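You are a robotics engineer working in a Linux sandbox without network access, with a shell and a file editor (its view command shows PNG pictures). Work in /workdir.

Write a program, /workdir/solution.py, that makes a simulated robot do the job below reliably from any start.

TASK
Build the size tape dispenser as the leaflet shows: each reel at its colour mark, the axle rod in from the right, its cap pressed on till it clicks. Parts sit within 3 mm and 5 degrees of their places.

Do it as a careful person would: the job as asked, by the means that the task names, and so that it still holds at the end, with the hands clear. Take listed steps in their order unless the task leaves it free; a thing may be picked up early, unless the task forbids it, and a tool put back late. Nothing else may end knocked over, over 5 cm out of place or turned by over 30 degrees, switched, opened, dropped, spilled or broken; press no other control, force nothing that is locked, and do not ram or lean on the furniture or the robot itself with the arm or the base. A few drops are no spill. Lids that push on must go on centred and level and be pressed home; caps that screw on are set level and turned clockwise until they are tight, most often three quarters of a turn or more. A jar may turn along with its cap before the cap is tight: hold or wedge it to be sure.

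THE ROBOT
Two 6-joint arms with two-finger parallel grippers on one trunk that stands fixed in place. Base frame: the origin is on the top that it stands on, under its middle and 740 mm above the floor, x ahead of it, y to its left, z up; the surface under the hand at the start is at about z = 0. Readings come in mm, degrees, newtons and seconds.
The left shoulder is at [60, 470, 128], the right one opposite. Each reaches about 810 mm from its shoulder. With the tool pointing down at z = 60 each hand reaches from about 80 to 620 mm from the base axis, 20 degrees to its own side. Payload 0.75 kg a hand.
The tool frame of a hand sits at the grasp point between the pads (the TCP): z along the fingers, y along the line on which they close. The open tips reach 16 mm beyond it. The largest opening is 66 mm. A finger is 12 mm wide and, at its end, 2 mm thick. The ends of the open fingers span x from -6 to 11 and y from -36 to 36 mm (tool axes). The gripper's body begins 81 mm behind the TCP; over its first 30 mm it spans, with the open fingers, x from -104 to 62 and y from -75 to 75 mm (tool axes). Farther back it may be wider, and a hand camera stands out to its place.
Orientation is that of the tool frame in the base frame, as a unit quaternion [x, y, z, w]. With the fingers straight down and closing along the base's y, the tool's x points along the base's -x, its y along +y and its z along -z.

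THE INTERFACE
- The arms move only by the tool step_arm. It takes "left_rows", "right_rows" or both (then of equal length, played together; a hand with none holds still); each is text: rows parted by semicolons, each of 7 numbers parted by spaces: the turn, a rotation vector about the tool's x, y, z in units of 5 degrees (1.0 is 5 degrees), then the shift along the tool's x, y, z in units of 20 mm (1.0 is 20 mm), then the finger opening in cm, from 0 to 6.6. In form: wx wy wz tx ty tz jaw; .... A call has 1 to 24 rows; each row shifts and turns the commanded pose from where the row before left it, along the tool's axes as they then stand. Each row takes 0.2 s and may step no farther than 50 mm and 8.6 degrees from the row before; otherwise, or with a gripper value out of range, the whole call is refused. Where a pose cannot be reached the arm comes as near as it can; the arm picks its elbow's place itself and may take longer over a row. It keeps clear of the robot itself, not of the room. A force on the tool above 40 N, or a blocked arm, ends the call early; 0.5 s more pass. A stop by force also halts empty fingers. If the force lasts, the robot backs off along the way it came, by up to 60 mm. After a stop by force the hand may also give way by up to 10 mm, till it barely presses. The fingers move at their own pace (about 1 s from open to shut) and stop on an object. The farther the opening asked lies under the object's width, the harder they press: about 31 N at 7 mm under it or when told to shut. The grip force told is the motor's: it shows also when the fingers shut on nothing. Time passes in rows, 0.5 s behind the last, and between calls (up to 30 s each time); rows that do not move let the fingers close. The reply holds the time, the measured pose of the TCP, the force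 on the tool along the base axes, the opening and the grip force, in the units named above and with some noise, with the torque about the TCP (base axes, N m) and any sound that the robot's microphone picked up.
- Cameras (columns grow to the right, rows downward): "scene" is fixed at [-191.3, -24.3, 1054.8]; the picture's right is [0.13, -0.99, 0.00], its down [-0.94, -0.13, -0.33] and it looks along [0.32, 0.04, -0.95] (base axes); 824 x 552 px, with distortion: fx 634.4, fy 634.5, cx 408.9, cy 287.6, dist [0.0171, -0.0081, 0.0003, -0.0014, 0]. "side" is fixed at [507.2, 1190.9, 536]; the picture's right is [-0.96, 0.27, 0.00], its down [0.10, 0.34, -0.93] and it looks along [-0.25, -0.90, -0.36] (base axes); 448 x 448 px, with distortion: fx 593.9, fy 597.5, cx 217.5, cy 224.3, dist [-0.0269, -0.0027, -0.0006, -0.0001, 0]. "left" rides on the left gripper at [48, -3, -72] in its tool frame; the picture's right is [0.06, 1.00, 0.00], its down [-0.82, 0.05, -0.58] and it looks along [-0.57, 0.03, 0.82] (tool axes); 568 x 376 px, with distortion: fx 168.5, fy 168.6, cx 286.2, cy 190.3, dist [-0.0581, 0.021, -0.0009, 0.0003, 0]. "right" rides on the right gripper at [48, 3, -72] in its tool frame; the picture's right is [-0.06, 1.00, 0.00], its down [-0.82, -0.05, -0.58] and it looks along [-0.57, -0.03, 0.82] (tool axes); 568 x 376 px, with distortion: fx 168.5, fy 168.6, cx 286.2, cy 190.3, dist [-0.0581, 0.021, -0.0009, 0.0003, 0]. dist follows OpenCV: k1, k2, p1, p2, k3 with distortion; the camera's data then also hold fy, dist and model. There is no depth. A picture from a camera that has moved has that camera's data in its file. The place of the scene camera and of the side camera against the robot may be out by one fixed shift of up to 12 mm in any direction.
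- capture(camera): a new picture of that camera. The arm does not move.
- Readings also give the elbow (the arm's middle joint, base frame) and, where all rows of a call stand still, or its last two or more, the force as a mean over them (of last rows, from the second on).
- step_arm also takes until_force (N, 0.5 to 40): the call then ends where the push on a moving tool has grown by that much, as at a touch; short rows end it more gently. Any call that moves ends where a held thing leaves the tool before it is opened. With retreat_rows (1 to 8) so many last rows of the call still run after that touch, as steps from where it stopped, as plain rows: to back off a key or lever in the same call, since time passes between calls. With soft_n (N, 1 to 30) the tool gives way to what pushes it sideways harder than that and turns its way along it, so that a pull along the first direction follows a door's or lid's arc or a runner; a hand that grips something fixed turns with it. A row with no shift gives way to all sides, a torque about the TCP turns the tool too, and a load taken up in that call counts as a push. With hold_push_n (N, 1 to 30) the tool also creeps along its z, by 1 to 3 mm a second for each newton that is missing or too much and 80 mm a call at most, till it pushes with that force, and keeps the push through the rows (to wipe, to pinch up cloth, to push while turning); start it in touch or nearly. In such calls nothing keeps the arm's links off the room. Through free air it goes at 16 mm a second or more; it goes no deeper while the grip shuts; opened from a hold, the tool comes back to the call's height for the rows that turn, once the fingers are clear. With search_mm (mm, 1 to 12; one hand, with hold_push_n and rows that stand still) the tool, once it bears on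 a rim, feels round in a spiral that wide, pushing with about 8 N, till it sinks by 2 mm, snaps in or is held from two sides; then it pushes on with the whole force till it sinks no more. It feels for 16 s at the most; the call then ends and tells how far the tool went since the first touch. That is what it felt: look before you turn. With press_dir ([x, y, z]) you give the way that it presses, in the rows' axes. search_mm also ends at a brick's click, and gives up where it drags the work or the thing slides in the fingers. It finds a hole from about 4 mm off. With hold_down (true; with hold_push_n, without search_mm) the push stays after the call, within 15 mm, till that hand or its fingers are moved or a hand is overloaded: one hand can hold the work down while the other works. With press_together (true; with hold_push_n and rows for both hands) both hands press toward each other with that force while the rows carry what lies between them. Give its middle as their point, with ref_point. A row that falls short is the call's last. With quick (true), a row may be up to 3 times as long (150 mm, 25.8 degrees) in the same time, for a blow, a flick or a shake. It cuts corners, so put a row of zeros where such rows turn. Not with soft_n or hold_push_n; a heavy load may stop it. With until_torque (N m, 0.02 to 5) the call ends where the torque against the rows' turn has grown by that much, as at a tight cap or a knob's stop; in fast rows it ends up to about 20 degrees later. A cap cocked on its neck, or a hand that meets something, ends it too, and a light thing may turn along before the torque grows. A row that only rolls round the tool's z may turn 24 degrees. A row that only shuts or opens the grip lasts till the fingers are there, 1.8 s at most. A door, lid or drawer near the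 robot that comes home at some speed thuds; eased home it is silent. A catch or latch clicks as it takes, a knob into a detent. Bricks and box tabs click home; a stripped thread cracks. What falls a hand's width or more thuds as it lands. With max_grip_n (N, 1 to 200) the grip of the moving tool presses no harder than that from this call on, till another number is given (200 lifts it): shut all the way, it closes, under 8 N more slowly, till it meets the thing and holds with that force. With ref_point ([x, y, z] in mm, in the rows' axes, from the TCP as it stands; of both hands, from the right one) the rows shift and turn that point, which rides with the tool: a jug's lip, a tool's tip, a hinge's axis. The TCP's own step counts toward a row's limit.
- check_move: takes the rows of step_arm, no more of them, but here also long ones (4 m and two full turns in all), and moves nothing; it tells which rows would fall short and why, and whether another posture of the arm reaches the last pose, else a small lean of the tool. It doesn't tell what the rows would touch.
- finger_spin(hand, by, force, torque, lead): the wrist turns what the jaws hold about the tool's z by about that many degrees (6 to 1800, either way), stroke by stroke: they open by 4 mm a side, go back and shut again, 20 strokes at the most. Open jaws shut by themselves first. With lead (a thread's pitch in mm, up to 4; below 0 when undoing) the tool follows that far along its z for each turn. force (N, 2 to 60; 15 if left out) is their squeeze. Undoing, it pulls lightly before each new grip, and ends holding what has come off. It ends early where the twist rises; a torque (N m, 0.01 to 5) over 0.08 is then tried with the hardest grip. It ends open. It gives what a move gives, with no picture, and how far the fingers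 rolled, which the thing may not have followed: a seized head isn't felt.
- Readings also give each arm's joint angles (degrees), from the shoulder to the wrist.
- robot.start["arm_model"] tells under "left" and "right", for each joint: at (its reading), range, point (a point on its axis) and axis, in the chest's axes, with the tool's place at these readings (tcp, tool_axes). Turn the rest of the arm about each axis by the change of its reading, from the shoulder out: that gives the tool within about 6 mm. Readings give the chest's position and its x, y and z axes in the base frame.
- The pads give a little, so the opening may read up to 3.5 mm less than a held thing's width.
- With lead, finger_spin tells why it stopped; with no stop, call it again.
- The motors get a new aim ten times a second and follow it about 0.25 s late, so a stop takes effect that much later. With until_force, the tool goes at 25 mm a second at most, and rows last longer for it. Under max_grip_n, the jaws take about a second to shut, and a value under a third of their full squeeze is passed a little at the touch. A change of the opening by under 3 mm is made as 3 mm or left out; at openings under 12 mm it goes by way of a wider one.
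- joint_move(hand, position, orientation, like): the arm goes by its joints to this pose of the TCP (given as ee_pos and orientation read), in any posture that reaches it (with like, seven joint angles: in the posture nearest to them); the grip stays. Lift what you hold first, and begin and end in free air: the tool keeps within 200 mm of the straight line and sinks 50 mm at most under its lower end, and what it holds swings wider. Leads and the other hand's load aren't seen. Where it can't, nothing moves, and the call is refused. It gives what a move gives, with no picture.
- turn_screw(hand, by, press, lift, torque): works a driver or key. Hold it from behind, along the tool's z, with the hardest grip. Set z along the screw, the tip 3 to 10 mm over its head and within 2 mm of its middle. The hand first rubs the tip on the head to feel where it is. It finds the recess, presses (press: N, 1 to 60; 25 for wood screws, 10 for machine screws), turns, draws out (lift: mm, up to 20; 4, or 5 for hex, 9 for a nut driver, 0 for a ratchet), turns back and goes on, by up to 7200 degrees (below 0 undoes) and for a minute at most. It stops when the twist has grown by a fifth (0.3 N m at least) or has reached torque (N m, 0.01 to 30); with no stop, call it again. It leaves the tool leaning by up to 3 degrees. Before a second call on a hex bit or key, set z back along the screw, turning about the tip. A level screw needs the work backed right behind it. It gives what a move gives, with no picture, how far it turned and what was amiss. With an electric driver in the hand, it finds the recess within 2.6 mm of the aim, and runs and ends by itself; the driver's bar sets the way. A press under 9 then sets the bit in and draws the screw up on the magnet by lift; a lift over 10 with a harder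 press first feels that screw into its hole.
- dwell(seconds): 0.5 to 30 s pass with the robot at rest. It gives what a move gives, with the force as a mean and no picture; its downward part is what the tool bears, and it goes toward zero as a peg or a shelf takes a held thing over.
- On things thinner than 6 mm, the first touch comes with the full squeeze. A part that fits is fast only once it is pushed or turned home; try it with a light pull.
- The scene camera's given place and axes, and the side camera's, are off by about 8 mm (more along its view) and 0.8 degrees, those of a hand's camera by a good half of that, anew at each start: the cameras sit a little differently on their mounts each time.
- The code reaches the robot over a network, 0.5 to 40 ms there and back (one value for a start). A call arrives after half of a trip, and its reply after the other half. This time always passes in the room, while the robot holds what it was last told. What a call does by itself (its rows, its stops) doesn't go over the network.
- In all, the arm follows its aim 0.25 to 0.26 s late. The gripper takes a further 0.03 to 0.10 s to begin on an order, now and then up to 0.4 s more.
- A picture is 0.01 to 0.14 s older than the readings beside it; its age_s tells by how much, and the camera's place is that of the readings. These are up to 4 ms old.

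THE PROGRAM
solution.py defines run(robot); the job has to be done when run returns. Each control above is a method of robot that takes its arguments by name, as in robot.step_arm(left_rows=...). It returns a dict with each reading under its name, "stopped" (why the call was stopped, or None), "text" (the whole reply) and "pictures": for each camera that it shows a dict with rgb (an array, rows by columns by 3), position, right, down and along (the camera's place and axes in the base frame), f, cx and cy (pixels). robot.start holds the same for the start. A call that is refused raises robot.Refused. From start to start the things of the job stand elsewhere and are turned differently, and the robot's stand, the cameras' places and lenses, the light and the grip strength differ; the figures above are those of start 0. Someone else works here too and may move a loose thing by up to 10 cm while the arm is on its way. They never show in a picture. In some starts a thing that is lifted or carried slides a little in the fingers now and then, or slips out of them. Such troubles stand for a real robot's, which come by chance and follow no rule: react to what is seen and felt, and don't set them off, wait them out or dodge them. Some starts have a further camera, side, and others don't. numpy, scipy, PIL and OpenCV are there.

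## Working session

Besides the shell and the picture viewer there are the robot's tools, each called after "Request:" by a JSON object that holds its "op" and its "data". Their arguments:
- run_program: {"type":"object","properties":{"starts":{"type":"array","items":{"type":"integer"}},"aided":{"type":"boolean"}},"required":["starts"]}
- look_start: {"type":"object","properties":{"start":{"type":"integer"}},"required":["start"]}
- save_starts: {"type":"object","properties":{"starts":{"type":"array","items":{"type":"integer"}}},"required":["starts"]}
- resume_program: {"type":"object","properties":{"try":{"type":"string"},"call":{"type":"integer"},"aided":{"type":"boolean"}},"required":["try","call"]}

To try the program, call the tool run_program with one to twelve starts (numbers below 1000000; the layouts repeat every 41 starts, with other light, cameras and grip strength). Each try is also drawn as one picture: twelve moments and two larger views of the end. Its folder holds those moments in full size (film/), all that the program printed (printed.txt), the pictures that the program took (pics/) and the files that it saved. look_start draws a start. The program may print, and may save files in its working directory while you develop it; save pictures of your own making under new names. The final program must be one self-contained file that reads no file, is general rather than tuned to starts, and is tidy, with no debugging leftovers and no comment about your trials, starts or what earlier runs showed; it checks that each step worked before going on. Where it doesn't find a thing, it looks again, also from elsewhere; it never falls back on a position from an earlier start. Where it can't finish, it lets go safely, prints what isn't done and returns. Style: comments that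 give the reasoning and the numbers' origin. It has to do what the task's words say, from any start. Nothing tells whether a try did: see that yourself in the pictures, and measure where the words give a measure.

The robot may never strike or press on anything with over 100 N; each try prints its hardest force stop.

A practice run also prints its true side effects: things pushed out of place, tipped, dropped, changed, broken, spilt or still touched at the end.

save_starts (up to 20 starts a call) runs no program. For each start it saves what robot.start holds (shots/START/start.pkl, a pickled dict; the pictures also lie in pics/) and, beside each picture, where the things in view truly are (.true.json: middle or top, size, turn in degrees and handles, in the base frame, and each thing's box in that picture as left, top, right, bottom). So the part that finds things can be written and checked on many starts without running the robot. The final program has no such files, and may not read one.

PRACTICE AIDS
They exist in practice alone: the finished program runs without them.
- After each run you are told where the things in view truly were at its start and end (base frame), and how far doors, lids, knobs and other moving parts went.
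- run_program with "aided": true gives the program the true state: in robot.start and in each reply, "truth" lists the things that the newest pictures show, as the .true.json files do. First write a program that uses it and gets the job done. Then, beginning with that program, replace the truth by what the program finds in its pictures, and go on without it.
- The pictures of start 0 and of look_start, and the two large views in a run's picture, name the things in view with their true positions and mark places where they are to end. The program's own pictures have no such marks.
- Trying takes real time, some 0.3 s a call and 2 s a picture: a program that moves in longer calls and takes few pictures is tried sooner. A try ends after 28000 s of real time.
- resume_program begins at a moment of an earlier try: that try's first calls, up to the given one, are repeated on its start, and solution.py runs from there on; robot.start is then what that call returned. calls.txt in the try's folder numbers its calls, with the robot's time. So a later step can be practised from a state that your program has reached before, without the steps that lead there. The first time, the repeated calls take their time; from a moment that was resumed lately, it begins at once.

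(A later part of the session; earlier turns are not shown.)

```bash
cd /workdir; cat src/70_bench.py
```

```text
# ---------------------------------------------------------------------------
# The bench: where the parts are, how to see them and how to move among them
# ---------------------------------------------------------------------------

class Part:
    """A thing on the bench. It lies loose, or rides on another part or in a hand."""

    def __init__(self, name, shape, T=np.eye(4), on=None, width=0.0):
        self.name, self.shape, self.on, self.local, self.width = name, shape, on, T, width
        self.lost, self.tumbled, self.missed_at = False, False, []
        # Its due pose in the base's axes, and whether it was last seen there or at least near there.
        self.place, self.seated, self.near = None, False, False

    @property
    def T(self):
        return self.local if self.on is None else self.on.T @ self.local

    @property
    def flat(self):
        """Whether its y is upright: a reel or the cap on end, a divider on its face."""
        return abs(self.T[2, 1]) > 0.7

    def put(self, T, on=None):
        self.on, self.local, self.lost = on, T if on is None else inv(on.T) @ T, False

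    def lose(self, tumbled=True):
        """Its place is no longer known, nor, if it may have tumbled, which way up it lies."""
        self.put(self.T)
        self.lost, self.tumbled = True, self.tumbled or tumbled


# How far a pose may be off before a look (mm and degrees, along and about its own axes).
ON_TABLE = (3, 3, 1.5, 0.5, 0.5, 2)
LOOSE = (4, 4, 4, 7, 0, 7)
IN_HAND = (0.4, 3, 3, 5, 0, 1)
IN_BAY = (0.5, 1, 0.5, 0.5, 0, 0.5)
IN_NOTCHES = (0.4, 3, 0.4, 0.2, 0, 0.2)
PLAY = {DIVIDER: (0.7, 0.3, 0.3, 1.5, 0.2, 0.3), ROD: IN_NOTCHES, ROLLER: IN_NOTCHES}
# The mast's foot and pole, and an arm's pedestal.
MAST = Shape().round(48, (0, 700), 'black', spacing=None)
PEDESTAL = Shape().round(112, (0, 25), 'black', spacing=None).round(75, (0, 170), 'black', spacing=None)
OVERHEAD = 102          # clears the dividers in the base (85 mm), with room for the arm's sag
# The middles of the patches in which the hands' cameras search the table.
PATCHES = [(x, y) for x in (130, 340, 550) for y in (-330, -110, 110, 330)]


def best_of(options):
    """Of (cost, ...) entries the cheapest."""
    return min(options, key=lambda option: option[0])


def unfound(bodies, part, but=None):
    """The share of edges in view that a fit has not found, of a part and of what sits in it."""
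    own = [body for other, body in bodies.items() if part in (other, other.on) and other is not but]
    return 1 - sum(body.match * body.seen for body in own) / (sum(body.seen for body in own) + 10)


class Bench:
    def __init__(self, robot):
        self.robot = robot
        self.left, self.right = self.arms = [Arm(robot, 'left'), Arm(robot, 'right')]
        # Nothing has been seen yet; these places only say on which side the search begins.
        self.base = Part('base', BASE, shift(300, 0))
        self.holder, self.board = Part('holder', HOLDER, shift(300, 290)), Part('board', BOARD, shift(320, -300))
        self.reels = {c: Part(c + ' reel', REELS[c], self.board.T @ LYING, width=55) for c in COLOURS}
        self.cap = Part('cap', CAP, self.board.T @ LYING, width=22)
        self.dividers = [Part('divider', DIVIDER, shift(0, y, 45), self.holder, 6) for y in SLOTS]
        self.rod = Part('rod', ROD, shift(-43, RESTS[0], 26) @ turn('z', -90), self.board, 8)
        self.rollers = [Part('roller', ROLLER, shift(0, y, 26) @ turn('z', -90), self.board, 8) for y in RESTS[:0:-1]]
        self.parts = [self.base, self.holder, self.board, *self.dividers, *self.reels.values(),
                      self.rod, self.cap, *self.rollers]
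        for part in self.parts:
            part.lost = part.on is None
        self.leaflet = Part('leaflet', LEAFLET)
        self.fixtures = [self.leaflet, Part('mast', MAST, LYING)]
        self.fixtures += [Part('pedestal', PEDESTAL, shift(*arm.shoulder[:2]) @ LYING) for arm in self.arms]
        self.scene_error, self.colours = np.eye(4), None

    def load(self, arm):
        return next((part for part in self.parts if part.on is arm), None)

    def other(self, arm):
        return self.arms[arm is self.left]

    def obstacles(self, but=()):
        return [part for part in self.parts + self.fixtures if not part.lost and part not in but]

    def resting(self, part, T):
        """T moved up or down till the part rests on the table or, if only with its edge, on the board."""
        points = apply(T, part.shape.points)
        on_board = BOARD.distance(apply(inv(self.board.T), points * [1, 1, 0] + [0, 0, 4]), 10) < 1
        return shift(z=(8 * on_board - points[:, 2]).max()) @ T

    # ----- finding -----

    def scene(self):
        pic = Picture(self.robot.capture(camera='scene')['pictures']['scene'])
        pic.move(self.scene_error)
        return pic

    def outlines(self, part, x, y):
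        """What to look for about (x, y): shape, pose, the height of most of it and its turns."""
        T = level_pose(x, y, yaw_of(part.T))
        if part is self.board:
            return [(BOARD, T, 8, range(-24, 25, 3))]
        if part in (self.base, self.holder):
            riders, whole = [other for other in self.parts if other.on is part], Shape()
            whole.join(part.shape, np.zeros(3))
            for rider in riders:
                whole.join(rider.shape, rider.local[:3, 3])
            return [(whole, T, 45 if riders else 21, range(-44, 45, 4))]
        if part.shape in (ROD, ROLLER):
            lies = [(T, range(0, 360 if part is self.rod else 180, 3))]
        elif part.shape is DIVIDER:
            lies = [(T @ LYING, range(0, 360, 6))]
        else:
            lies = [(T @ LYING, (0,)), (T, range(0, 180, 15))]
            if part is self.cap:    # its two ends differ
                lies += [(T @ inv(LYING), (0,)), (T, range(180, 360, 15))]
            lies = [(P, yaws) for P, yaws in lies if part.tumbled or abs(P[2, 1] - part.T[2, 1]) < 0.7]
        lies = [(self.resting(part, P), yaws) for P, yaws in lies]
        return [(part.shape, P, 1.5 * P[2, 3], yaws) for P, yaws in lies]

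    def behind_leaflet(self, eye, point):
        T = inv(self.leaflet.T)
        return LEAFLET.cast(apply(T, eye), unit(point - eye)[None] @ T[:3, :3].T)[0][0] < norm(point - eye)

    def spot(self, pic, part, about, radius, cell):
        """Looks for a part: its colours suggest places, and its edges decide among them. Not to be
        taken for it: the leaflet's drawings, its twin, and what lies beyond the table's back edge."""
        twins = [other.T[:2, 3] for other in self.obstacles([part]) if other.shape is part.shape]
        hints = [] if part.lost else [(0.2, part.T)]
        for shape, T, level, yaws in self.outlines(part, *about):
            hints += [(score, self.resting(part, P) if part.width else P)
                      for score, P in spot(pic, shape, T, level, radius, yaws, cell, 5)
                      if P[0, 3] < 660 and not self.behind_leaflet(pic.T[:3, 3], P[:3, 3])
                      and all(norm(P[:2, 3] - twin) > 12 for twin in twins)]
        found = []
        for score, P in hints:
            missing, bodies = self.trial(pic, part, P, True)
            P = bodies[part].T
            # A place that a closer look has ruled out before counts less.
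            merit = score + 1 - missing - 0.1 * sum(norm(P[:2, 3] - old) < 20 for old in part.missed_at)
            found.append((-merit, P if part.width else flattened(P)))
            note('  hint', part.name, round(score, 2), round(1 - missing, 2), P[:3, 3].round(), round(yaw_of(P)), abs(P[2, 1]) > 0.7)
        merit, P = best_of(found + [(-0.85, None)])
        note('spot', part.name, -merit, None if P is None else (P[:3, 3].round(), round(yaw_of(P)), abs(P[2, 1]) > 0.7))
        if P is not None:
            part.put(P)
        return P is not None

    def seek(self, part, scene):
        """Looks for a lost part in the scene picture, then with the hands' cameras:
        where it was last, and from there on patch by patch."""
        last, cell = part.T[:2, 3], 2.5 if part.width else 3.5
        if self.spot(scene, part, last, 260, cell) or self.spot(scene, part, (320, 0), 540, cell):
            return part.put(self.resting(part, part.T) if part.width else part.T)
        for x, y in sorted([last] + PATCHES, key=lambda patch: norm(patch - last)):
            arm, point = self.arms[int(y < 0)], np.array([x, y, 10.0])
            views = [arm.view_of(point, turn('z', yaw) @ turn('y', pitch) @ DOWN, 270)
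                     for pitch in (0, -25) for yaw in (0, 45, -45, 90, -90)]
            cost, T = best_of([(self.effort(arm, [T], OPEN, load=self.load(arm)), T) for T in views
                               if not self.behind_leaflet((T @ arm.mount)[:3, 3], point)] + [(np.inf, None)])
            if cost < np.inf:
                self.use(arm)
                self.travel(arm, T)
                if self.spot(arm.picture(), part, (x, y), 170, cell):
                    return

    def set_up(self):
        """Finds the base, calibrates the arms at it and reads its colour marks."""
        for arm in self.arms:
            arm.jaw, arm.errors = OPEN, np.zeros(9)
            arm.line(arm.raised(arm.T, 150))
            arm.swing(arm.rest, 150)
        self.base.lost, scene = True, self.scene()
        self.leaflet.put(find_leaflet(scene))
        self.seek(self.base, scene)
        if self.base.lost:
            raise Trouble('the base is nowhere to be seen')
        before = self.base.T
        base, colours = calibrate(self.arms, before)
        note('marks', colours)
        if self.spot(self.scene(), self.base, before[:2, 3], 130, 3.5):
            # Had it been moved between one arm's views and the other's, that would pass for an arm's error.
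            if norm(pose_step(inv(before) @ self.base.T) * [1, 1, 1, 2, 2, 2]) > 3:
                raise Trouble('the base was moved while the arms were calibrated')
            # The hands now know its place better than the scene camera, whose own is corrected by it.
            self.scene_error = shift(*(base - self.base.T)[:2, 3])
            self.leaflet.put(self.scene_error @ self.leaflet.T)
        self.base.put(base)
        self.colours = colours
        if colours != list(COLOURS):
            self.base.shape = make_base(colours)

    def survey(self):
        """Parks the arms and finds what is lost."""
        if self.colours is None:
            self.set_up()
        for arm in self.arms:
            self.park(arm)
        scene = self.scene()
        for part in self.parts:
            if part.lost:
                self.seek(part, scene)

    # ----- measuring -----

    def measure(self, pic, doubts, far=False):
        """Fits the parts named in doubts, with what sits in them; the others only hide things.
        With far, the first of them may lie too far off for the fit and is searched for first."""
        bodies = {}
        for part in self.parts:
            rides = part.on in doubts
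            if part in doubts or rides or not part.lost and norm(part.T[:2, 3] - pic.T[:2, 3]) < 260:
                sigma = doubts.get(part, PLAY.get(part.shape, IN_BAY) if rides else (0,) * 6)
                looks = {self.base: THREADED_ROD, self.right: HELD_ROD} if part is self.rod else {}
                bodies[part] = Body(looks.get(part.on, part.shape), part.T, sigma, bodies.get(part.on), part in doubts or rides)
        if far:
            main = bodies[next(iter(doubts))]
            search(pic, [main] + [body for body in bodies.values() if body is not main])
        fit([pic], list(bodies.values()), (7, 5, 3, 2, 1.5))
        trace('+'.join(part.name for part in doubts), pic, list(bodies.values()))
        return bodies

    def accept(self, pic, part, body, doubt):
        """Takes a part's fitted pose if the picture bears it out. After a poor fit it is sought more
        widely, in the ways that nothing holds it: it may have slid in the fingers, or sit askew."""
        if body.match < 0.55 and max(doubt) >= 1:
            other = self.measure(pic, {part: [2.5 * d if d >= 1 else d for d in doubt]}, far=True)[part]
            if other.match > max(0.6, body.match + 0.15) and other.seen > 0.6 * body.seen:
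                note('wider', part.name, pose_step(inv(body.T) @ other.T))
                body = other
        note('fit', part.name, round(body.match, 2), pose_step(inv(part.T) @ body.T))
        if body.match > 0.4:
            part.put(body.T, part.on)
        return body.match > 0.4

    def trial(self, pic, part, T, far, also=()):
        """Fits a part and what sits in it from the pose T on, and also other parts if named.
        Gives the share of its edges in view that are not found, and the fit."""
        doubt = np.multiply(LOOSE, 1.5) if part.width else np.multiply(ON_TABLE, 2.5 if far else 1)
        kept, part.local = part.local, T
        bodies = self.measure(pic, {part: doubt, **dict(also)}, far)
        part.local = kept
        return unfound(bodies, part), bodies

    def see(self, arm, carrier, part=None, doubt=None):
        """A close look at the base, the holder or the board. Tells whether the part, which sits
        in it or is held over it, could be measured as well."""
        pic, T, also = arm.picture(), flattened(carrier.T), [(part, doubt)] if part else []
        # A true fit finds about three edges in four. One that is a whole bay off still finds
        # up to three in five, so a fit as poor as that has to beat those to either side.
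        missing, bodies = self.trial(pic, carrier, T, False, also)
        if missing > 0.38:
            missing, bodies = best_of([(missing, bodies), self.trial(pic, carrier, T, True, also)])
        if unfound(bodies, carrier, part) > 0.52 or missing > 0.38 and any(
                self.trial(pic, carrier, T @ shift(y=y), True, also)[0] < missing for y in (-42, 42)):
            carrier.lost = True
            raise Trouble('the %s is not where it was' % carrier.name)
        carrier.put(bodies[carrier].T)
        return part is not None and self.accept(pic, part, bodies[part], doubt)

    def look_at(self, pic, part, doubt):
        return self.accept(pic, part, self.measure(pic, {part: doubt})[part], doubt)

    def sight(self, arm, part):
        """A close look at a loose part, which may have been moved by up to 100 mm."""
        pic, doubt = arm.picture(), LOOSE
        if self.spot(pic, part, part.T[:2, 3], 125, 2):
            bodies = self.measure(pic, {part: doubt, self.board: ON_TABLE})
            board = bodies[self.board]
            if board.match > 0.55 and board.match * board.seen > 60:
                self.board.put(flattened(board.T))
            if self.accept(pic, part, bodies[part], doubt):
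                return
        part.lose(tumbled=bool(part.missed_at))
        part.missed_at.append(part.T[:2, 3])
        raise Trouble('the %s is not where it was' % part.name)

    # ----- moving -----

    def gaps(self, arm, T, gap, ignore=(), load=None):
        """The room (mm) that a hand at T has to spare from the table and from each obstacle.
        The fingers' ends may come within 2.5 mm; the rest, whose place is less sure, within 7."""
        points = hand_points(gap)
        margins = np.where(points[:, 2] > -25, 2.5, 7.0)
        if load is not None:
            points = np.r_[points, apply(load.local, load.shape.points[::5])]
            margins = np.r_[margins, np.zeros(len(points) - len(margins))]
        points = apply(T, points)
        return np.array([(points[:, 2] - margins).min()] + [
            (part.shape.distance(apply(inv(part.T), points), 30) - margins).min()
            for part in self.obstacles(ignore) if part.on is not arm])

    def strain(self, arm, T):
        """0 for a pose that the arm takes easily, more near its limits, infinite beyond them."""
        room = min(arm.room(T), arm.room(shift(z=30) @ T) + 6)
        return np.inf if room < 0 else max(1 - room / 20, 0) ** 2

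    def effort(self, arm, poses, gap, ignore=(), load=None):
        """The cost of taking these poses one after another: strain, twist of the wrist and crowding."""
        cost = sum(self.strain(arm, T) for T in poses)
        if cost == np.inf:
            return cost
        q = np.array([arm.joints_for(T) for T in poses])
        gaps = np.concatenate([self.gaps(arm, T, gap, ignore, load) for T in poses])
        if np.abs(np.diff(q, axis=0)).max(initial=0) > 80 or gaps.min() < 0:
            return np.inf
        return cost + 0.15 * norm(q[0, [3, 5]] / 120) ** 2 + (np.maximum(1 - gaps / 16, 0) ** 2).sum()

    def travel(self, arm, T):
        """To T over the top of everything: up, across and down. A short way is taken straight."""
        step = pose_step(inv(arm.T) @ T)
        if norm(step[:3]) < 25 and norm(step[3:]) < 12:
            return arm.line(T)
        points, load = hand_points(arm.gap), self.load(arm)
        if load is not None:
            points = np.r_[points, apply(load.local, load.shape.points[::5])]
        height = OVERHEAD - min((points @ P[2, :3]).min() for P in (arm.T, T))
        if arm.T[2, 3] < height - 8:
            arm.line(arm.raised(arm.T, height))
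        above = arm.raised(T, height)
        # The leaflet and the mast are too tall to pass over; the way may have to lead between them.
        halfway, ways = pose(axes=between(arm.T, above, 0.5)[:3, :3]), []
        vias = [shift(x, y * arm.sign, height + 30) @ facing
                for facing in (halfway, DOWN) for x, y in ((290, 290), (220, 200), (330, 420))]
        for stops in [[]] + [[via] for via in vias if arm.room(via) > 0]:
            path = [arm.q]
            for stop in stops + [above]:
                path += arm.way(path[-1], stop, OVERHEAD, points)
            spare = [self.gaps(arm, arm.pose_at(q), arm.gap, load=load).min() for q in path]
            ways.append((-min(spare), path[1:]))
            if min(spare) > min(spare[0] - 2, spare[-1] - 2, 3):
                break
        if len(ways) > 1: note('detour', [round(-w[0]) for w in ways])  #dev
        arm.follow(best_of(ways)[1])
        if T[2, 3] < height:
            arm.line(T)

    def park(self, arm):
        if norm((arm.T - arm.rest)[:3, 3]) > 30:
            self.travel(arm, arm.rest)

    def use(self, arm):
        """Gets the other arm out of this one's way."""
        self.park(self.other(arm))

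    def approach(self, arm, T):
        """Up to a pose where the hand should meet nothing; 20 N is more than the joints' friction shows."""
        arm.line(between(arm.T, T, min(1, 6 / max(norm((T - arm.T)[:3, 3]), 1))))
        arm.line(T, 12, until_force=20)

    def lift(self, arm, height, pace=10):
        arm.line(arm.within_reach(shift(z=height) @ arm.T), pace)

    # ----- picking up and setting down -----

    def take(self, arm, part, T):
        """Brings the open fingers down to T, closes them and checks that they hold the part."""
        self.approach(arm, shift(z=3) @ T)
        arm.settle(T, 0.9)
        arm.grip(0)
        note('took', part.name, arm.gap)
        if not part.width - 5 < arm.gap < part.width + 3:
            arm.grip(max(arm.gap, part.width) + 14)
            raise Trouble('the %s was not between the fingers' % part.name)
        # The pads have centred the part and squared it. A round part's x is now counted
        # along the closing line, so that its z points toward the hand.
        local, k = inv(arm.T) @ part.T, 1
        if part.shape is not DIVIDER:
            across = np.cross(local[:3, 1], (0, 1, 0))
            local, k = spun(local, across * -np.sign(across[2] + 1e-9)), 0
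        squaring = step_pose(np.r_[0, 0, 0, np.degrees(np.cross(local[:3, k], (0, np.sign(local[1, k]), 0)))])
        part.on, part.local = arm, pose(local[:3, 3] * [1, 0, 1], (squaring @ local)[:3, :3])
        arm.least_gap, part.tumbled, part.missed_at = part.width / 2, False, []

    def choose(self, arm, part, grasps, at=None):
        """Of the grasps (cost, tool pose in the part's axes) the best, with its whole cost."""
        if at is None:
            # Where the arm reads high, the part and the table under it both seem to lie low.
            at = max(part.T, self.resting(part, part.T), key=lambda T: T[2, 3])
        best = np.inf, None
        for cost, G in grasps:
            if cost < best[0]:
                best = best_of([best, (cost + self.effort(arm, [at @ G], min(part.width + 22, OPEN), [part]), G)])
        return best

    def fetch(self, arm, part, grasps):
        """Looks at a loose part from above the best grasp, picks it up and measures how it is held."""
        self.use(arm)
        G = None
        for _ in range(5):
            if G is None or self.choose(arm, part, [(0, G)])[1] is None:
                G = self.choose(arm, part, grasps)[1]
            if G is None:
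                raise Trouble('there is no room to grasp the %s' % part.name)
            arm.jaw, before = OPEN, part.T @ G
            self.travel(arm, arm.within_reach(shift(z=50) @ before))
            self.sight(arm, part)
            # The look may have given the part's own axes another turn; the grasp stays as it was in the room.
            G = best_of((norm(pose_step(inv(before) @ part.T @ G) * [1, 1, 1, 50, 50, 50]), G) for _, G in grasps)[1]
            if norm((part.T @ G - before)[:3, 3]) < 15 and self.choose(arm, part, [(0, G)])[1] is not None:
                break
        else:
            raise Trouble('the %s does not stay in view' % part.name)
        arm.jaw = min(part.width + 22, OPEN)
        arm.line(arm.within_reach(shift(z=42) @ part.T @ G))
        self.take(arm, part, part.T @ G)
        self.lift(arm, 35)
        self.look_at(arm.picture(), part, IN_HAND)

    def lower(self, arm, part, P):
        """Lowers the held part till it rests at P, then takes the push off it."""
        T = P @ inv(part.local)
        self.approach(arm, shift(z=7) @ T)
        arm.settle(shift(z=4) @ T, 1.0, [part.local[:3, 3]])
        arm.line(shift(z=-2) @ T, 3, touching=True)
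        note('lowered', pose_step(inv(P) @ part.T), arm.force)
        arm.line(arm.T, touching=True)

    def set_down(self, arm, part, near, then=lambda P: 0.0):
        """Sets the held part on the bare table, with its axis level or on its far end, and opens
        the fingers. then(P) is the cost of what is to be done with it there."""
        postures = [np.eye(4)] + [turn('x', -90 * np.sign(part.local[2, 1]))] * (part.width > 20)
        facings = [turn('z', yaw) @ T for T in postures for yaw in range(0, 360, 30)]
        # The grid keeps between the mast and the leaflet and inside the arms' pedestals.
        grid = np.array([(x, y, 10.0) for x in range(110, 421, 25) for y in range(-450, 451, 25)])
        for other in self.obstacles([part]):
            grid = grid[other.shape.distance(apply(inv(other.T), grid), 60) > 48]
        places = []
        for x, y, _ in sorted(grid, key=lambda p: norm(p[:2] - near)):
            for P in (self.resting(part, shift(x, y) @ facing) for facing in facings):
                # The 4 mm keep a grasp that was possible on the table from being ruled out by the table.
                cost = self.effort(arm, [shift(z=4) @ P @ inv(part.local)], OPEN, load=part)
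                cost += then(P) if cost < np.inf else 0
                if cost < np.inf:
                    places.append((cost + norm(np.subtract((x, y), near)) / 400, P))
            if len(places) > 36:
                break
        if not places:
            raise Trouble('there is no free place for the %s' % part.name)
        P = best_of(places)[1]
        self.use(arm)
        self.travel(arm, arm.within_reach(shift(z=30) @ P @ inv(part.local)))
        self.look_at(arm.picture(), part, IN_HAND)
        self.lower(arm, part, P)
        arm.grip(part.width + 22)
        part.put(pose(np.r_[part.T[:2, 3], P[2, 3]], P[:3, :3]))
```

```bash
cd /workdir; sed -n 1,290p src/80_job.py
```

```text
# ---------------------------------------------------------------------------
# The leaflet's steps
# ---------------------------------------------------------------------------

def end_grasps(tilts, past, preferred=0):
    """For a round part that stands on end: from all sides, tilted from its axis. With a tilt
    below 0 the camera is on the low side. The fingertips reach this far past its middle."""
    return [(((tilt - preferred) / 60) ** 2, inv(LYING) @ turn('z', yaw) @ turn('y', tilt) @ DOWN @ shift(-3, 0, past - 16))
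            for tilt in tilts for yaw in range(10, 360, 20)]


def side_grasp(y, side, tilt, past, x=3.0):
    """For a round part that lies level: from above, y along it, the camera toward -side * y."""
    return shift(y=y) @ turn('z', 90 * side) @ turn('y', tilt) @ DOWN @ shift(-x, 0, past - 16)


def slant_of(part):
    """The tilt of the hand that holds a round part, counted as in end_grasps."""
    x, _, z = part.local[:3, 1] * -np.sign(part.local[2, 1])
    return np.degrees(np.arctan2(x, -z))


# A round thing is held safely only if the fingertips reach well past its widest part.
REEL_GRASP = side_grasp(0, 1, 0, 10, 0.5)
# The fingers widen upward; reaching farther than this past a reel's axis, they would not fit its bay.
REACH_IN_BAY = 4
SLANT = -46                 # a hand so tilted from a part's axis clears the table with it upright and level
FINGERTIPS = (-3, 0, 16)    # the corner that leads when the shut fingers push
FULL = TIP - KNOB           # how deep the rod goes in
STARTED = 124               # and how deep the hand can take it before it has to let go
BESIDE_REEL = 18            # the opening with which a finger passes between a roller and a reel
IN_SLOT = (2, 1, 2.5, 1.5, 2, 0.5)
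ON_RIBS = (1.5, 3, 1.5, 2, 0, 2)
LAID_IN = (0.4, 3, 1.2, 1, 0, 0.3)
BAR_IN_HAND = (0.3, 0.9, 2, 1.5, 0, 0.5)


class Assembly(Bench):
    def goal(self, part, x=0.0, y=0.0, z=0.0):
        """The pose of the hand that holds a part this far from its place."""
        return self.base.T @ shift(x, y, z) @ part.place @ inv(part.local)

    def offset(self, part):
        """How far a part is from its place: mm along and degrees about the base's axes."""
        T = inv(self.base.T @ part.place) @ part.T
        if part.shape is not DIVIDER:
            T = spun(T @ turn('z', 180 * (T[1, 1] < 0)), UP)
        return pose_step(T)

    def grasp(self, arm, part, G, opening, doubt, aside=0.0):
        """Takes hold of a part that sits in the holder, on the board or in the base."""
        self.use(arm)
        arm.jaw = opening
        self.travel(arm, arm.within_reach(shift(z=38) @ part.T @ shift(y=aside) @ G))
        seen = self.see(arm, part.on, part, doubt)
        arm.line(arm.within_reach(shift(z=38) @ part.T @ G))
        try:
            self.take(arm, part, part.T @ G)
        except Trouble:
            if not seen:
                part.lose()
            raise

    def draw(self, arm):
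        """Lifts a part out of its slot or its notches, slowly while they still guide it."""
        start = arm.T
        arm.line(shift(z=8) @ start, 3, touching=True)
        arm.line(arm.within_reach(shift(z=22) @ start), 6)

    def let_go(self, arm, part, opening, place):
        arm.line(arm.T, touching=True)      # takes the push off
        arm.grip(opening)
        part.put(self.base.T @ place, self.base)

    def slide(self, arm, part):
        """Moves the held part along the base to its place."""
        arm.line(shift(*-self.offset(part)[1] * self.base.T[:3, 1]) @ arm.T, 1.5, touching=True)

    def centre(self, arm, part, opening):
        """Lets go of a reel or a roller in the middle of its play."""
        for _ in range(2):
            if abs(self.offset(part)[1]) > 0.7:
                self.slide(arm, part)
        note('centred', self.offset(part))
        self.let_go(arm, part, opening, shift(y=self.offset(part)[1]) @ part.place)
        self.lift(arm, 40)

    def press_down(self, arm, goal, height, point):
        """Presses the held part into a slot or a row of notches, 3 mm at a time and harder where it
        sticks. Tells whether it is down: one that is wedged in the mouth stays over 5 mm up."""
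        force = 2.0
        for _ in range(9):
            before = height()
            arm.press(goal(max(before - 3, 0)), -force * UP, point)
            note('  pressed', force, height())
            if height() < 0.5 or height() > before - 0.8 and (height() < 3.5 or force > 5):
                break
            force += 1.3 * (height() > before - 0.8)
        return height() < 3.5

    def align(self, arm, part, place, points, doubt):
        """Brings the points of the held part to within 2.5 mm of where place() puts them, by sight."""
        for _ in range(4):
            self.see(arm, self.base, part, doubt)
            T, points_in_hand = place() @ inv(part.local), apply(part.local, points)
            if arm.miss(T, points_in_hand, UP) < 2.5:
                break
            arm.settle(T, 1.5, points_in_hand)
        return points_in_hand

    # ----- dividers -----

    def divider_grasp(self, arm, places):
        """How to hold a divider so that the arm reaches it at all these places, with the cost.

        The hand leans toward the robot, in the divider's plane: the arm reaches
        farther so, and the camera sees the near edge down to the slot.
        """
        grasps = [(((lean - 18) / 35) ** 2, shift(z=29) @ turn('y', -lean) @ DOWN @ shift(x=-2))
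                  for lean in (0, 9, 18, 27, 36)]
        return best_of((cost + sum(self.strain(arm, T @ G) for T in places), G) for cost, G in grasps)

    def slot(self, y, height=0.0):
        return self.base.T @ shift(AXLE_X, y, AXLE_Z + height)

    def view_from_aside(self, arm, part):
        """A hand sees its own divider only edge on, so the other one looks at its face to tell
        how it sits in the fingers. Both measure against the base, which rules out the arms' errors."""
        other, base, before = self.other(arm), self.base.T, part.T
        # At 140 mm the hands stay 35 mm apart, and the divider shows between the open fingers.
        views = [pose(before[:3, 3], base[:3, :3]) @ shift(z=z) @ turn('z', yaw) @ side_grasp(140 * other.sign, arm.sign, tilt, 16)
                 for z, tilt in ((45, -38), (60, -25)) for yaw in (0, 20, -20)]
        cost, T = best_of((self.effort(other, [T], OPEN) + i / 8, T) for i, T in enumerate(views))
        if cost == np.inf:
            return self.look_at(arm.picture(), part, (2, 0.3, 1.5, 0.4, 1.5, 0.4))
        other.jaw = OPEN
        self.travel(other, T)
        if self.see(other, self.base, part, (3, 0.9, 4, 0.4, 3, 0.4)):
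            change = pose_step(inv(before) @ base @ inv(self.base.T) @ part.T)
            note('aside', change, pose_step(inv(base) @ self.base.T))
            part.put(before @ step_pose(change * [1, 0, 1, 0, 1, 0]), arm)
        self.base.put(base)

    def insert_divider(self, arm, part, y):
        """Lowers the held divider into a slot, whose mouth lies 10.5 mm above its floor."""
        def goal(height):
            return self.slot(y, height) @ shift(x, aside) @ inv(part.local)

        def where():
            return apply(inv(self.slot(y)), part.T[:3, 3])

        x, aside, corners = -0.3, 0, [(-50, 0, -40), (50, 0, -40)]
        self.use(arm)
        self.travel(arm, arm.within_reach(goal(30)))
        # The slot's chamfers take it from 1.3 mm off, which the arm misses now and then.
        for aside in (0, 0, 1, -1, 0, 1.8, -1.8):
            self.align(arm, part, lambda: self.slot(y, 28), corners, (0, 0.3, 0, 0.4, 0, 0.4))
            self.view_from_aside(arm, part)
            feet = apply(part.local, corners)
            arm.line(goal(19))
            arm.settle(goal(15), 0.9, feet)
            arm.line(goal(9.5), 3, touching=True)
            note('miss', pose_step(inv(self.slot(y)) @ part.T))
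            if self.press_down(arm, goal, lambda: where()[2], feet.mean(0)):
                break
            # A corner that has caught on the rim tips the divider away from that end of the slot.
            drift = where()[0] - x
            x += 0.8 * np.sign(drift) * (abs(drift) > 2)
            note('stuck', pose_step(inv(self.slot(y)) @ part.T))
            arm.line(goal(28), 10)
        else:
            raise Trouble('the divider does not enter its slot')
        note('down', pose_step(inv(self.slot(y)) @ part.T), arm.force)
        self.let_go(arm, part, 24, shift(AXLE_X, y, AXLE_Z))
        self.lift(arm, 38, 12)

    def seat_divider(self, part):
        """The dividers lie on the left. Those for slots at the end of the left arm's reach
        are stood in a nearer slot, and the right arm takes them on from there."""
        if self.rod.on is self.base:
            raise Trouble('a divider sits askew on the rod')
        y = part.place[1, 3]
        taken = [other.place[1, 3] for other in self.dividers if other.on is self.base and other is not part]
        free = [s for s in SLOTS if s not in taken]

        def onward(arm, s):
            """The cost of handing the divider on from the slot at s."""
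            return 0 if s == y else 0.5 + self.divider_grasp(self.other(arm), [self.slot(s), self.slot(y)])[0]

        for _ in range(2):
            if part.on not in self.arms:
                plans = [(*self.divider_grasp(arm, [part.T, self.slot(s)]), arm, s) for arm in self.arms for s in free]
                cost, G, arm = best_of((cost + onward(arm, s), G, arm) for cost, G, arm, s in plans)
                if cost == np.inf:
                    raise Trouble('no arm reaches both the divider and its slot')
                # Seen edge on, a divider does not show how high or askew it sits.
                self.grasp(arm, part, G, 26, IN_SLOT, 40 * arm.sign)
                self.draw(arm)
            arm = part.on
            stop = min(free, key=lambda s: onward(arm, s) + min(self.strain(arm, self.slot(s) @ inv(part.local)),
                                                                5 - arm.room(self.slot(s) @ inv(part.local)) / 99))
            self.insert_divider(arm, part, stop)
            if stop == y:
                break

    # ----- reels -----

    def fetch_slanted(self, arm, part):
        """Takes a reel or the cap with the hand slanted from its axis, so that it can hold it both on
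        end and level. If there is no room for that, the part is first carried to a free place."""
        def regrasp(P):
            # A reel is the same from both ends. On its side, a part may roll away.
            standing = abs(P[2, 1]) > 0.7
            P = pose(P[:3, 3]) @ LYING if standing and part is not self.cap else P
            return self.choose(arm, part, slanted, P)[0] + (0 if standing else 2)

        height = part.shape.points[:, 1].max()
        slanted = end_grasps([SLANT], height - 7, SLANT)
        anyhow = end_grasps([0, -15, 15, -30, 30, SLANT] if part.T[2, 1] > 0.7 else [SLANT, -90, -180 - SLANT], height - 6.5)
        if part.on is None and self.choose(arm, part, slanted)[0] > 2.0:
            self.fetch(min(self.arms, key=lambda a: self.choose(a, part, anyhow)[0]), part, anyhow)
        if part.on is not None and (part.on is not arm or abs(slant_of(part) - SLANT) > 10):
            helper = part.on
            self.set_down(helper, part, (190, 260 * arm.sign) if arm is helper else (170, 70), regrasp)
            if part.flat:
                part.put(pose(part.T[:3, 3]) @ LYING)
            self.lift(helper, 40, 12)
        if part.on is None:
            self.fetch(arm, part, slanted)

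    def stand_reel(self, arm, part):
        """Stands the held reel on its rim and, with the open fingers keeping it from
        rolling off, swings the hand upright about it and takes it again."""
        G = REEL_GRASP
        self.set_down(arm, part, (200, 230 * arm.sign), lambda P: self.effort(arm, [P @ inv(part.local), P @ G], OPEN))
        arm.line(shift(z=2) @ part.T @ G, 14, about=inv(G)[:3, 3])
        if not self.look_at(arm.picture(), part, (4, 2, 1.5, 1, 0, 3)):
            part.lose()
            raise Trouble('the %s did not stand' % part.name)
        self.take(arm, part, part.T @ G)
        self.lift(arm, 25)

    def upright_hold(self, arm, part):
        """The best way to hold a reel in its bay: the cost, and the reel's pose there. The fingers
        pass before and behind the reel; the hand may lean a little toward the robot for more reach."""
        poses = [self.base.T @ part.place @ turn('y', -lean) @ turn('z', yaw) for lean in (0, 8, 16) for yaw in (0, 180)]
        return best_of((self.effort(arm, [shift(z=30) @ P @ REEL_GRASP], OPEN, self.parts) + (1 - P[2, 2]) * 15, P)
                       for P in poses)

    def seat_reel(self, part):
        arm = min(self.arms, key=lambda a: self.upright_hold(a, part)[0] + 0.3 * (a is self.left))
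        if part.on is self.base:
            if any(roller.on is self.base for roller in self.rollers):
                raise Trouble('the %s is off its mark, under the rollers' % part.name)
            part.put(pose(part.T[:3, 3], self.upright_hold(arm, part)[1][:3, :3]), self.base)
            self.grasp(arm, part, side_grasp(0, 1, 0, REACH_IN_BAY - 1, 0.5), OPEN, ON_RIBS)
            return self.centre(arm, part, OPEN)
        if part.on is None and not part.flat:
            grasps = [(0, turn('z', yaw) @ REEL_GRASP) for yaw in (0, 180)]
            cost, taker = best_of((self.upright_hold(a, part)[0] + self.choose(a, part, grasps)[0], a) for a in self.arms)
            if cost < np.inf:
                self.fetch(taker, part, grasps)
        if part.on is None or abs(slant_of(part)) < 70:
            self.fetch_slanted(arm, part)
        arm = part.on
        # A reel is the same from both ends, so its y may be counted either way.
        part.local = part.local @ turn('z', 180 * (part.local[0, 1] * inv(REEL_GRASP)[0, 1] < 0))
        if abs(slant_of(part)) < 70:
            self.stand_reel(arm, part)

        def place(height):
            return shift(z=height) @ self.upright_hold(arm, part)[1]

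        # At 70 mm the reel is just above the dividers; at 25 it hangs between them, still clear of the ribs.
        self.use(arm)
        self.travel(arm, arm.within_reach(place(72) @ inv(part.local)))
        self.see(arm, self.base, part, IN_HAND)
        arm.settle(arm.within_reach(place(68) @ inv(part.local)), 1.5, [part.local[:3, 3]])
        self.approach(arm, place(25) @ inv(part.local))
        self.see(arm, self.base, part, IN_HAND)
        # Where the fingers would not fit the bay any deeper, the reel slips the last few millimetres between them.
        self.lower(arm, part, place(max(16 - part.local[2, 3] - REACH_IN_BAY + 1, -1)))
        self.centre(arm, part, OPEN)

    # ----- the rod and its cap -----

    def depth_of_rod(self):
        """How far the rod's tip is past the right divider's outer face."""
```

```bash
cd /workdir; sed -n 290,560p src/80_job.py
```

```text
        """How far the rod's tip is past the right divider's outer face."""
        return self.offset(self.rod)[1] + FULL

    def watch(self):
        """The left hand looks down on the base, to tell if it gives way to the rod."""
        self.left.jaw = OPEN
        self.travel(self.left, self.base.T @ shift(AXLE_X, FACE + 45, 85) @ side_grasp(0, 1, 25, 0))
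        self.see(self.left, self.base)

    def sight_hole(self, arm, part):
        """Between its fingers the hand sees the rod's tip, which tells how the rod is tilted, and
        beside it the first hole. Gives how far the hole lies (x, z) from where it was thought."""
        pic = arm.picture()
        self.look_at(pic, part, BAR_IN_HAND)
        x, z = np.meshgrid(np.arange(-15, 15.1, 0.5), np.arange(-32, 32.1, 0.5))

        def find(T, tint, blur, pattern, reach):
            """Where in the plane y = 0 of T a tint best follows a pattern of weights at heights."""
            rgb = pic.sample(pic.project(apply(T, np.stack([x, 0 * x, z], -1))), pic.rgb.astype(np.float32))
            level = cv2.GaussianBlur(rgb @ np.float32(tint), (0, 0), 2 * blur) / np.median(rgb[..., 0])
            score = sum(weight * np.roll(level, -2 * height, 0) for height, weight in pattern)
            k = np.where((np.abs(x) <= reach[0]) & (np.abs(z) <= reach[1]), score, 0).argmax()
            note('  sighted', x.flat[k], z.flat[k], score.flat[k])
            return np.array([x.flat[k], z.flat[k]]) * (score.flat[k] > 0.12)

        # The steel is greyer than the plywood behind it, up to the top of its tip.
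        tip = find(part.T @ shift(0, TIP, 1.5), (-0.6, 0, 1), 1, ((-5, 0.5), (-2, 0.5), (2, -0.5), (5, -0.5)), (3, 24))
        dx, dz = np.degrees(tip / (TIP - KNOB))
        part.put(part.T @ shift(y=KNOB) @ turn('x', dz) @ turn('z', -dx) @ shift(y=-KNOB), arm)
        # The hole is a dark spot at the bottom of its countersink.
        hole = self.base.T @ shift(AXLE_X, 1.8 - FACE, AXLE_Z)
        return find(hole, (0.5, 0.5, 0), 2, ((-8, 0.5), (0, -1), (8, 0.5)), (5, 8))

    def swung(self, arm, part):
        """Whether the rod has swung in the fingers, as it does where its tip rides up a divider."""
        body = self.measure(arm.picture(), {part: (0.3, 2, 0.3, 3, 0, 0.3)}, far=True)[part]
        note('swung', body.match, pose_step(inv(part.T) @ body.T))
        return body.match > 0.5 and abs(pose_step(inv(part.T) @ body.T)[3]) > 4.5

    def start_rod(self, part):
        """Threads the rod through three dividers: with less, its knob's weight would lever one of them up."""
        arm = self.right
        if part.on is not arm:
            places = [self.base.T @ shift(y=depth - FULL) @ part.place for depth in (-8, STARTED)]
            grasps = [(sum(self.strain(arm, P @ G) for P in places) + (12 - past) / 4, G) for past in (12, 8, 4)
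                      for G in (side_grasp(2, 1, tilt, past) for tilt in (-18, -24, -12))]
            if part.on is None:
                self.fetch(arm, part, grasps)
            else:
                G = best_of((cost + self.effort(arm, [part.T @ G], 26, [part]), G) for cost, G in grasps)[1]
                self.grasp(arm, part, G, 28, IN_NOTCHES)
                self.draw(arm)

        def goal(depth, off):
            # An offset that finds the first hole makes up for a tilt of the hand, which counts less farther in.
            x, z = np.multiply(off, 1 - max(depth, 0) / TIP)
            return self.goal(part, x, depth - FULL, z - 1)

        def push(depth, off):
            """Whether the rod goes in that far. Where it is blocked, the base slides away instead;
            where it only rubs, the soft arm falls short and has to push harder."""
            before = self.base.T
            arm.line(goal(depth, off), 6, touching=True)
            for force in (0, 2, 4, 6):
                if force:
                    arm.press(goal(depth, off), force * before[:3, 1], part.local[:3, 3])
                self.see(self.left, self.base)
                note('pushed', depth, force, self.depth_of_rod(), self.offset(part), 'base', pose_step(inv(before) @ self.base.T), arm.force)
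                if (inv(before) @ self.base.T)[1, 3] > 3:
                    return False
                if self.depth_of_rod() > depth - 6.5:
                    return not self.swung(arm, part)
            return False

        self.use(arm)
        self.travel(arm, goal(-22, (-8, 0)))
        self.watch()
        # The countersink takes the tip from 3.5 mm off. Rather too low than too high: a divider
        # lifts a low rod into line, but a high rod lifts the divider.
        for nudge in ((0, 0), (0, 0), (0, -2), (0, 2), (2.5, 0), (-2.5, 0), (0, -5), (0, 5)):
            # Held 8 mm aside, the rod leaves the hole in view.
            arm.settle(goal(-14, (-8, 0)), 1.5, [apply(part.local, (0, TIP, 0))])
            off = self.sight_hole(arm, part) + nudge
            arm.settle(goal(-6, off), 0.9, [apply(part.local, (0, TIP, 0))], self.base.T[:3, 1])
            if push(14, off) and push(30, off):
                break
            arm.line(goal(-14, off), 8)
        else:
            raise Trouble('the rod does not find the first hole')
        # The hand stops 20 mm before the divider, wherever along the rod it has come to hold it.
        last = min(STARTED, TIP - 20 - inv(part.local)[1, 3])
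        for hole, depth in ((42, 56), (56, 76), (84, 98), (98, last)):
            for nudge in ((0, 0), (0, -2), (0, 2), (2, 0), (-2, 0)):
                if push(depth, np.add(off, nudge)):
                    break
                arm.line(goal(hole - 8, off), 6, touching=True)
            else:
                raise Trouble('the rod is blocked %d mm in' % hole)
        self.let_go(arm, part, 34, shift(y=self.depth_of_rod() - FULL) @ part.place)
        self.lift(arm, 38, 12)

    def behind_knob(self, depth):
        """The right hand with its shut fingertips on the middle of the knob, the rod being that far in."""
        return self.base.T @ shift(y=depth - FULL) @ self.rod.place @ side_grasp(KNOB_END, 1, -38, 0, FINGERTIPS[0])

    def seat_rod(self, part):
        """Pushes the knob home with the shut fingertips, which leaves the rod free to find the last holes."""
        arm = self.right
        if part.on is self.base:
            self.use(arm)
        else:
            self.start_rod(part)
        # The shut fingers hide the knob, so they come down well behind where it can be.
        start = min(self.depth_of_rod(), STARTED) - 16
        arm.jaw = 0
        self.travel(arm, shift(z=14) @ self.behind_knob(start - 8))
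        self.watch()
        self.see(arm, self.base)
        arm.settle(self.behind_knob(start), 1.2, [FINGERTIPS])
        for depth in (STARTED, 140, 160, FULL - 8, FULL + 1):
            arm.line(self.behind_knob(depth), 6, touching=True)
            self.see(self.left, self.base)
            short = apply(inv(self.base.T @ part.place) @ arm.T, FINGERTIPS)[1] - KNOB_END
            part.put(self.base.T @ shift(y=min(short, 0)) @ part.place, self.base)
            note('pushed', depth, self.depth_of_rod(), arm.force)
            if self.depth_of_rod() < depth - 7:
                arm.line(self.behind_knob(self.depth_of_rod() - 12), 8)
                raise Trouble('the rod is blocked %d mm in' % self.depth_of_rod())
        arm.line(self.behind_knob(FULL - 12), 8)

    def press_together(self, force, goals, points):
        """Both hands go to their goals while a push toward each other, along the rod, builds up or fades."""
        rows = {}
        for arm, T, point in zip(self.arms, goals, points):
            aims = arm.pressing(T, -arm.sign * force * self.base.T[:3, 1], point, 4)
            rows[arm.side + '_rows'], arm.aim = arm.rows(aims), aims[-1]
        reply = self.robot.step_arm(**rows)
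        for arm in self.arms:
            arm.read(reply)
            if reply['stopped']:
                arm.aim, arm.bent = arm.q.copy(), np.zeros(6)
        return not reply['stopped']

    def squeeze(self, left):
        """Presses the cap and the knob together, harder and harder, till the cap snaps on.

        It snaps only if it is centred on the pin within a millimetre or two, so what the
        hands drift off the rod's line under the load is made good at every step.
        """
        along, starts = self.base.T[:3, 1], (left, self.right.T)
        points, trims = (self.cap.local[:3, 3], FINGERTIPS), np.zeros((2, 3))
        # It takes about 12 N; with the joints' friction, more than 24 would set off the robot's stop.
        for force in (4, 7, 10, 13, 16, 20, 24):
            moved = np.array([apply(arm.T, p) - apply(T, p) for arm, T, p in zip(self.arms, starts, points)])
            due = np.outer([(moved[0] - moved[1]) @ along, 0], along)
            trims += 0.5 * (due - moved)
            went_on = self.press_together(force, [shift(*d) @ T for d, T in zip(due + trims, starts)], points)
            note('squeeze', force, self.left.force, self.right.force, moved.ravel())
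            # A hand that slips off, or that meets nothing, goes farther than the arms' own give allows.
            if not went_on or self.snapped() or norm(moved - due, axis=1).max() > 6 or norm(due) > 9 + force / 4:
                break
        self.press_together(0, [arm.T for arm in self.arms], points)

    def snapped(self):
        return any('snap' in sound or 'click' in sound for sound in self.left.heard + self.right.heard)

    def cap_gap(self):
        """How far the held cap is seen to be from its place, along the rod."""
        self.see(self.left, self.base, self.cap, (0.4, 2, 2, 3, 0, 1))
        note('cap', self.offset(self.cap), 'hold', pose_step(self.cap.local)[:3])
        return self.offset(self.cap)[1]

    def press_cap(self, part):
        """The left hand presses the cap on while the right backs the knob."""
        self.use(self.left)
        self.travel(self.left, self.goal(part, y=24))
        self.right.jaw = 0
        self.travel(self.right, shift(z=12) @ self.behind_knob(FULL - 16))
        self.left.heard.clear()
        self.right.heard.clear()
        for x, z in ((0, 0), (0, 0), (0, 0), (0, 1.5), (0, -1.5), (1.5, 0), (-1.5, 0), (0, 0), (0, 3), (0, -3)):
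            self.right.line(self.behind_knob(FULL - 10))
            self.see(self.right, self.base)
            self.right.settle(self.behind_knob(FULL - 6), 1.0, [FINGERTIPS])
            self.right.line(self.behind_knob(FULL), 3, touching=True)
            self.cap_gap()
            # The pin goes 12 mm into the cap, so a cap that gets nearer than that has it inside.
            self.left.settle(self.goal(part, x, 15.5, z), 0.7, [part.local[:3, 3]], self.base.T[:3, 1])
            self.left.line(self.goal(part, x, 6, z), 3, touching=True)
            y = self.cap_gap()
            if y < 9.5:
                self.squeeze(self.goal(part, x / 2, y, z / 2))
            if self.snapped():
                break
            self.left.line(self.goal(part, y=20), 5)
        else:
            raise Trouble('the cap does not snap on')
        self.right.line(self.behind_knob(FULL - 15), 8)

    def seat_cap(self, part):
        arm = self.left
        if part.on is self.base:
            self.grasp(arm, part, side_grasp(0, 1, 90 + SLANT, 3), 42, (1, 3, 1, 2, 0, 2))
        else:
            self.fetch_slanted(arm, part)
            checkpoint(self, 'capheld')
            self.press_cap(part)
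        # The dividers can lean, which leaves the capped rod some 5 mm of play; it belongs in the middle.
        for _ in range(3):
            if abs(self.cap_gap()) < 1:
                break
            self.slide(arm, part)
        self.let_go(arm, part, 44, part.place)
        arm.line(arm.T @ shift(z=-30), 10)

    # ----- rollers -----

    def seat_roller(self, part):
        """Lays a roller in a row of notches, gripping it over one of the two middle bays."""
        def grasps(arm):
            for y, side, tilt, past in product((21, -21), (1, -1), (0, -15, -30, -42, 15, 30), (9, 6, 3)):
                # A hand that leans over a divider keeps farther from it.
                G = side_grasp(y - side * tilt / 6, side, tilt, past)
                # The nearer collar should be in the picture, to show how far the roller has slid.
                collar = apply(inv(G @ arm.mount), (0, -95 * side, 0))
                cost = self.effort(arm, [self.base.T @ shift(z=2) @ part.place @ G], BESIDE_REEL, [part])
                yield cost + (collar[1] < -collar[2]) + (tilt / 90) ** 2 + (9 - past) / 3, G

        if part.on not in self.arms:
            options = {arm: [(cost, turn('z', flip) @ G) for cost, G in grasps(arm) for flip in (0, 180)]
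                       for arm in self.arms}
            lodged = part.on is self.base and norm(self.offset(part)[[0, 2]]) < 3
            # In the base, the fingers' room has been reckoned already.
            at = shift(z=16 * (part.on is self.base)) @ part.T
            cost, G, arm = best_of((*self.choose(arm, part, options[arm], at), arm) for arm in self.arms)
            if cost == np.inf:
                raise Trouble('there is no way to hold the roller')
            if part.on is None:
                self.fetch(arm, part, options[arm])
            else:
                # A roller in the base has just been checked, from where both its collars show.
                self.grasp(arm, part, G, *((BESIDE_REEL, (0,) * 6) if part.on is self.base else (28, LAID_IN)))
                if lodged:
                    return self.centre(arm, part, BESIDE_REEL)
                self.draw(arm)
        arm = part.on
        # A roller is the same from both ends: it is counted the way that suits the hand's hold on it.
        holds = list(grasps(arm))
        part.local = min((part.local @ turn('z', flip) for flip in (0, 180)),
                         key=lambda local: min(norm(pose_step(local @ G)) + 10 * cost for cost, G in holds))
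        note('roller hold', pose_step(inv(part.local) @ inv(DOWN)))
        self.use(arm)
        self.travel(arm, arm.within_reach(self.goal(part, z=28)))
        for x, y in ((0, 0), (0, 0), (1, 0), (-1, 0), (0, 3), (0, -3), (2, 0), (-2, 0)):
            ends = self.align(arm, part, lambda: self.base.T @ shift(z=22) @ part.place,
                              [(0, -FACE, 0), (0, FACE, 0)], BAR_IN_HAND)
            # The notches' mouths are 12 mm above the roller's place.
            arm.settle(self.goal(part, x, y, 16.5), 1.0, ends)
            arm.line(self.goal(part, x, y, 5), 3, touching=True)
            note('miss', self.offset(part))
            if self.press_down(arm, lambda z: self.goal(part, x, y, z), lambda: self.offset(part)[2], (0, 0, 8)):
                break
            note('stuck', self.offset(part))
            arm.line(self.goal(part, z=22))
        else:
            raise Trouble('the roller does not enter the notches')
        note('down', self.offset(part))
        self.centre(arm, part, BESIDE_REEL)
```

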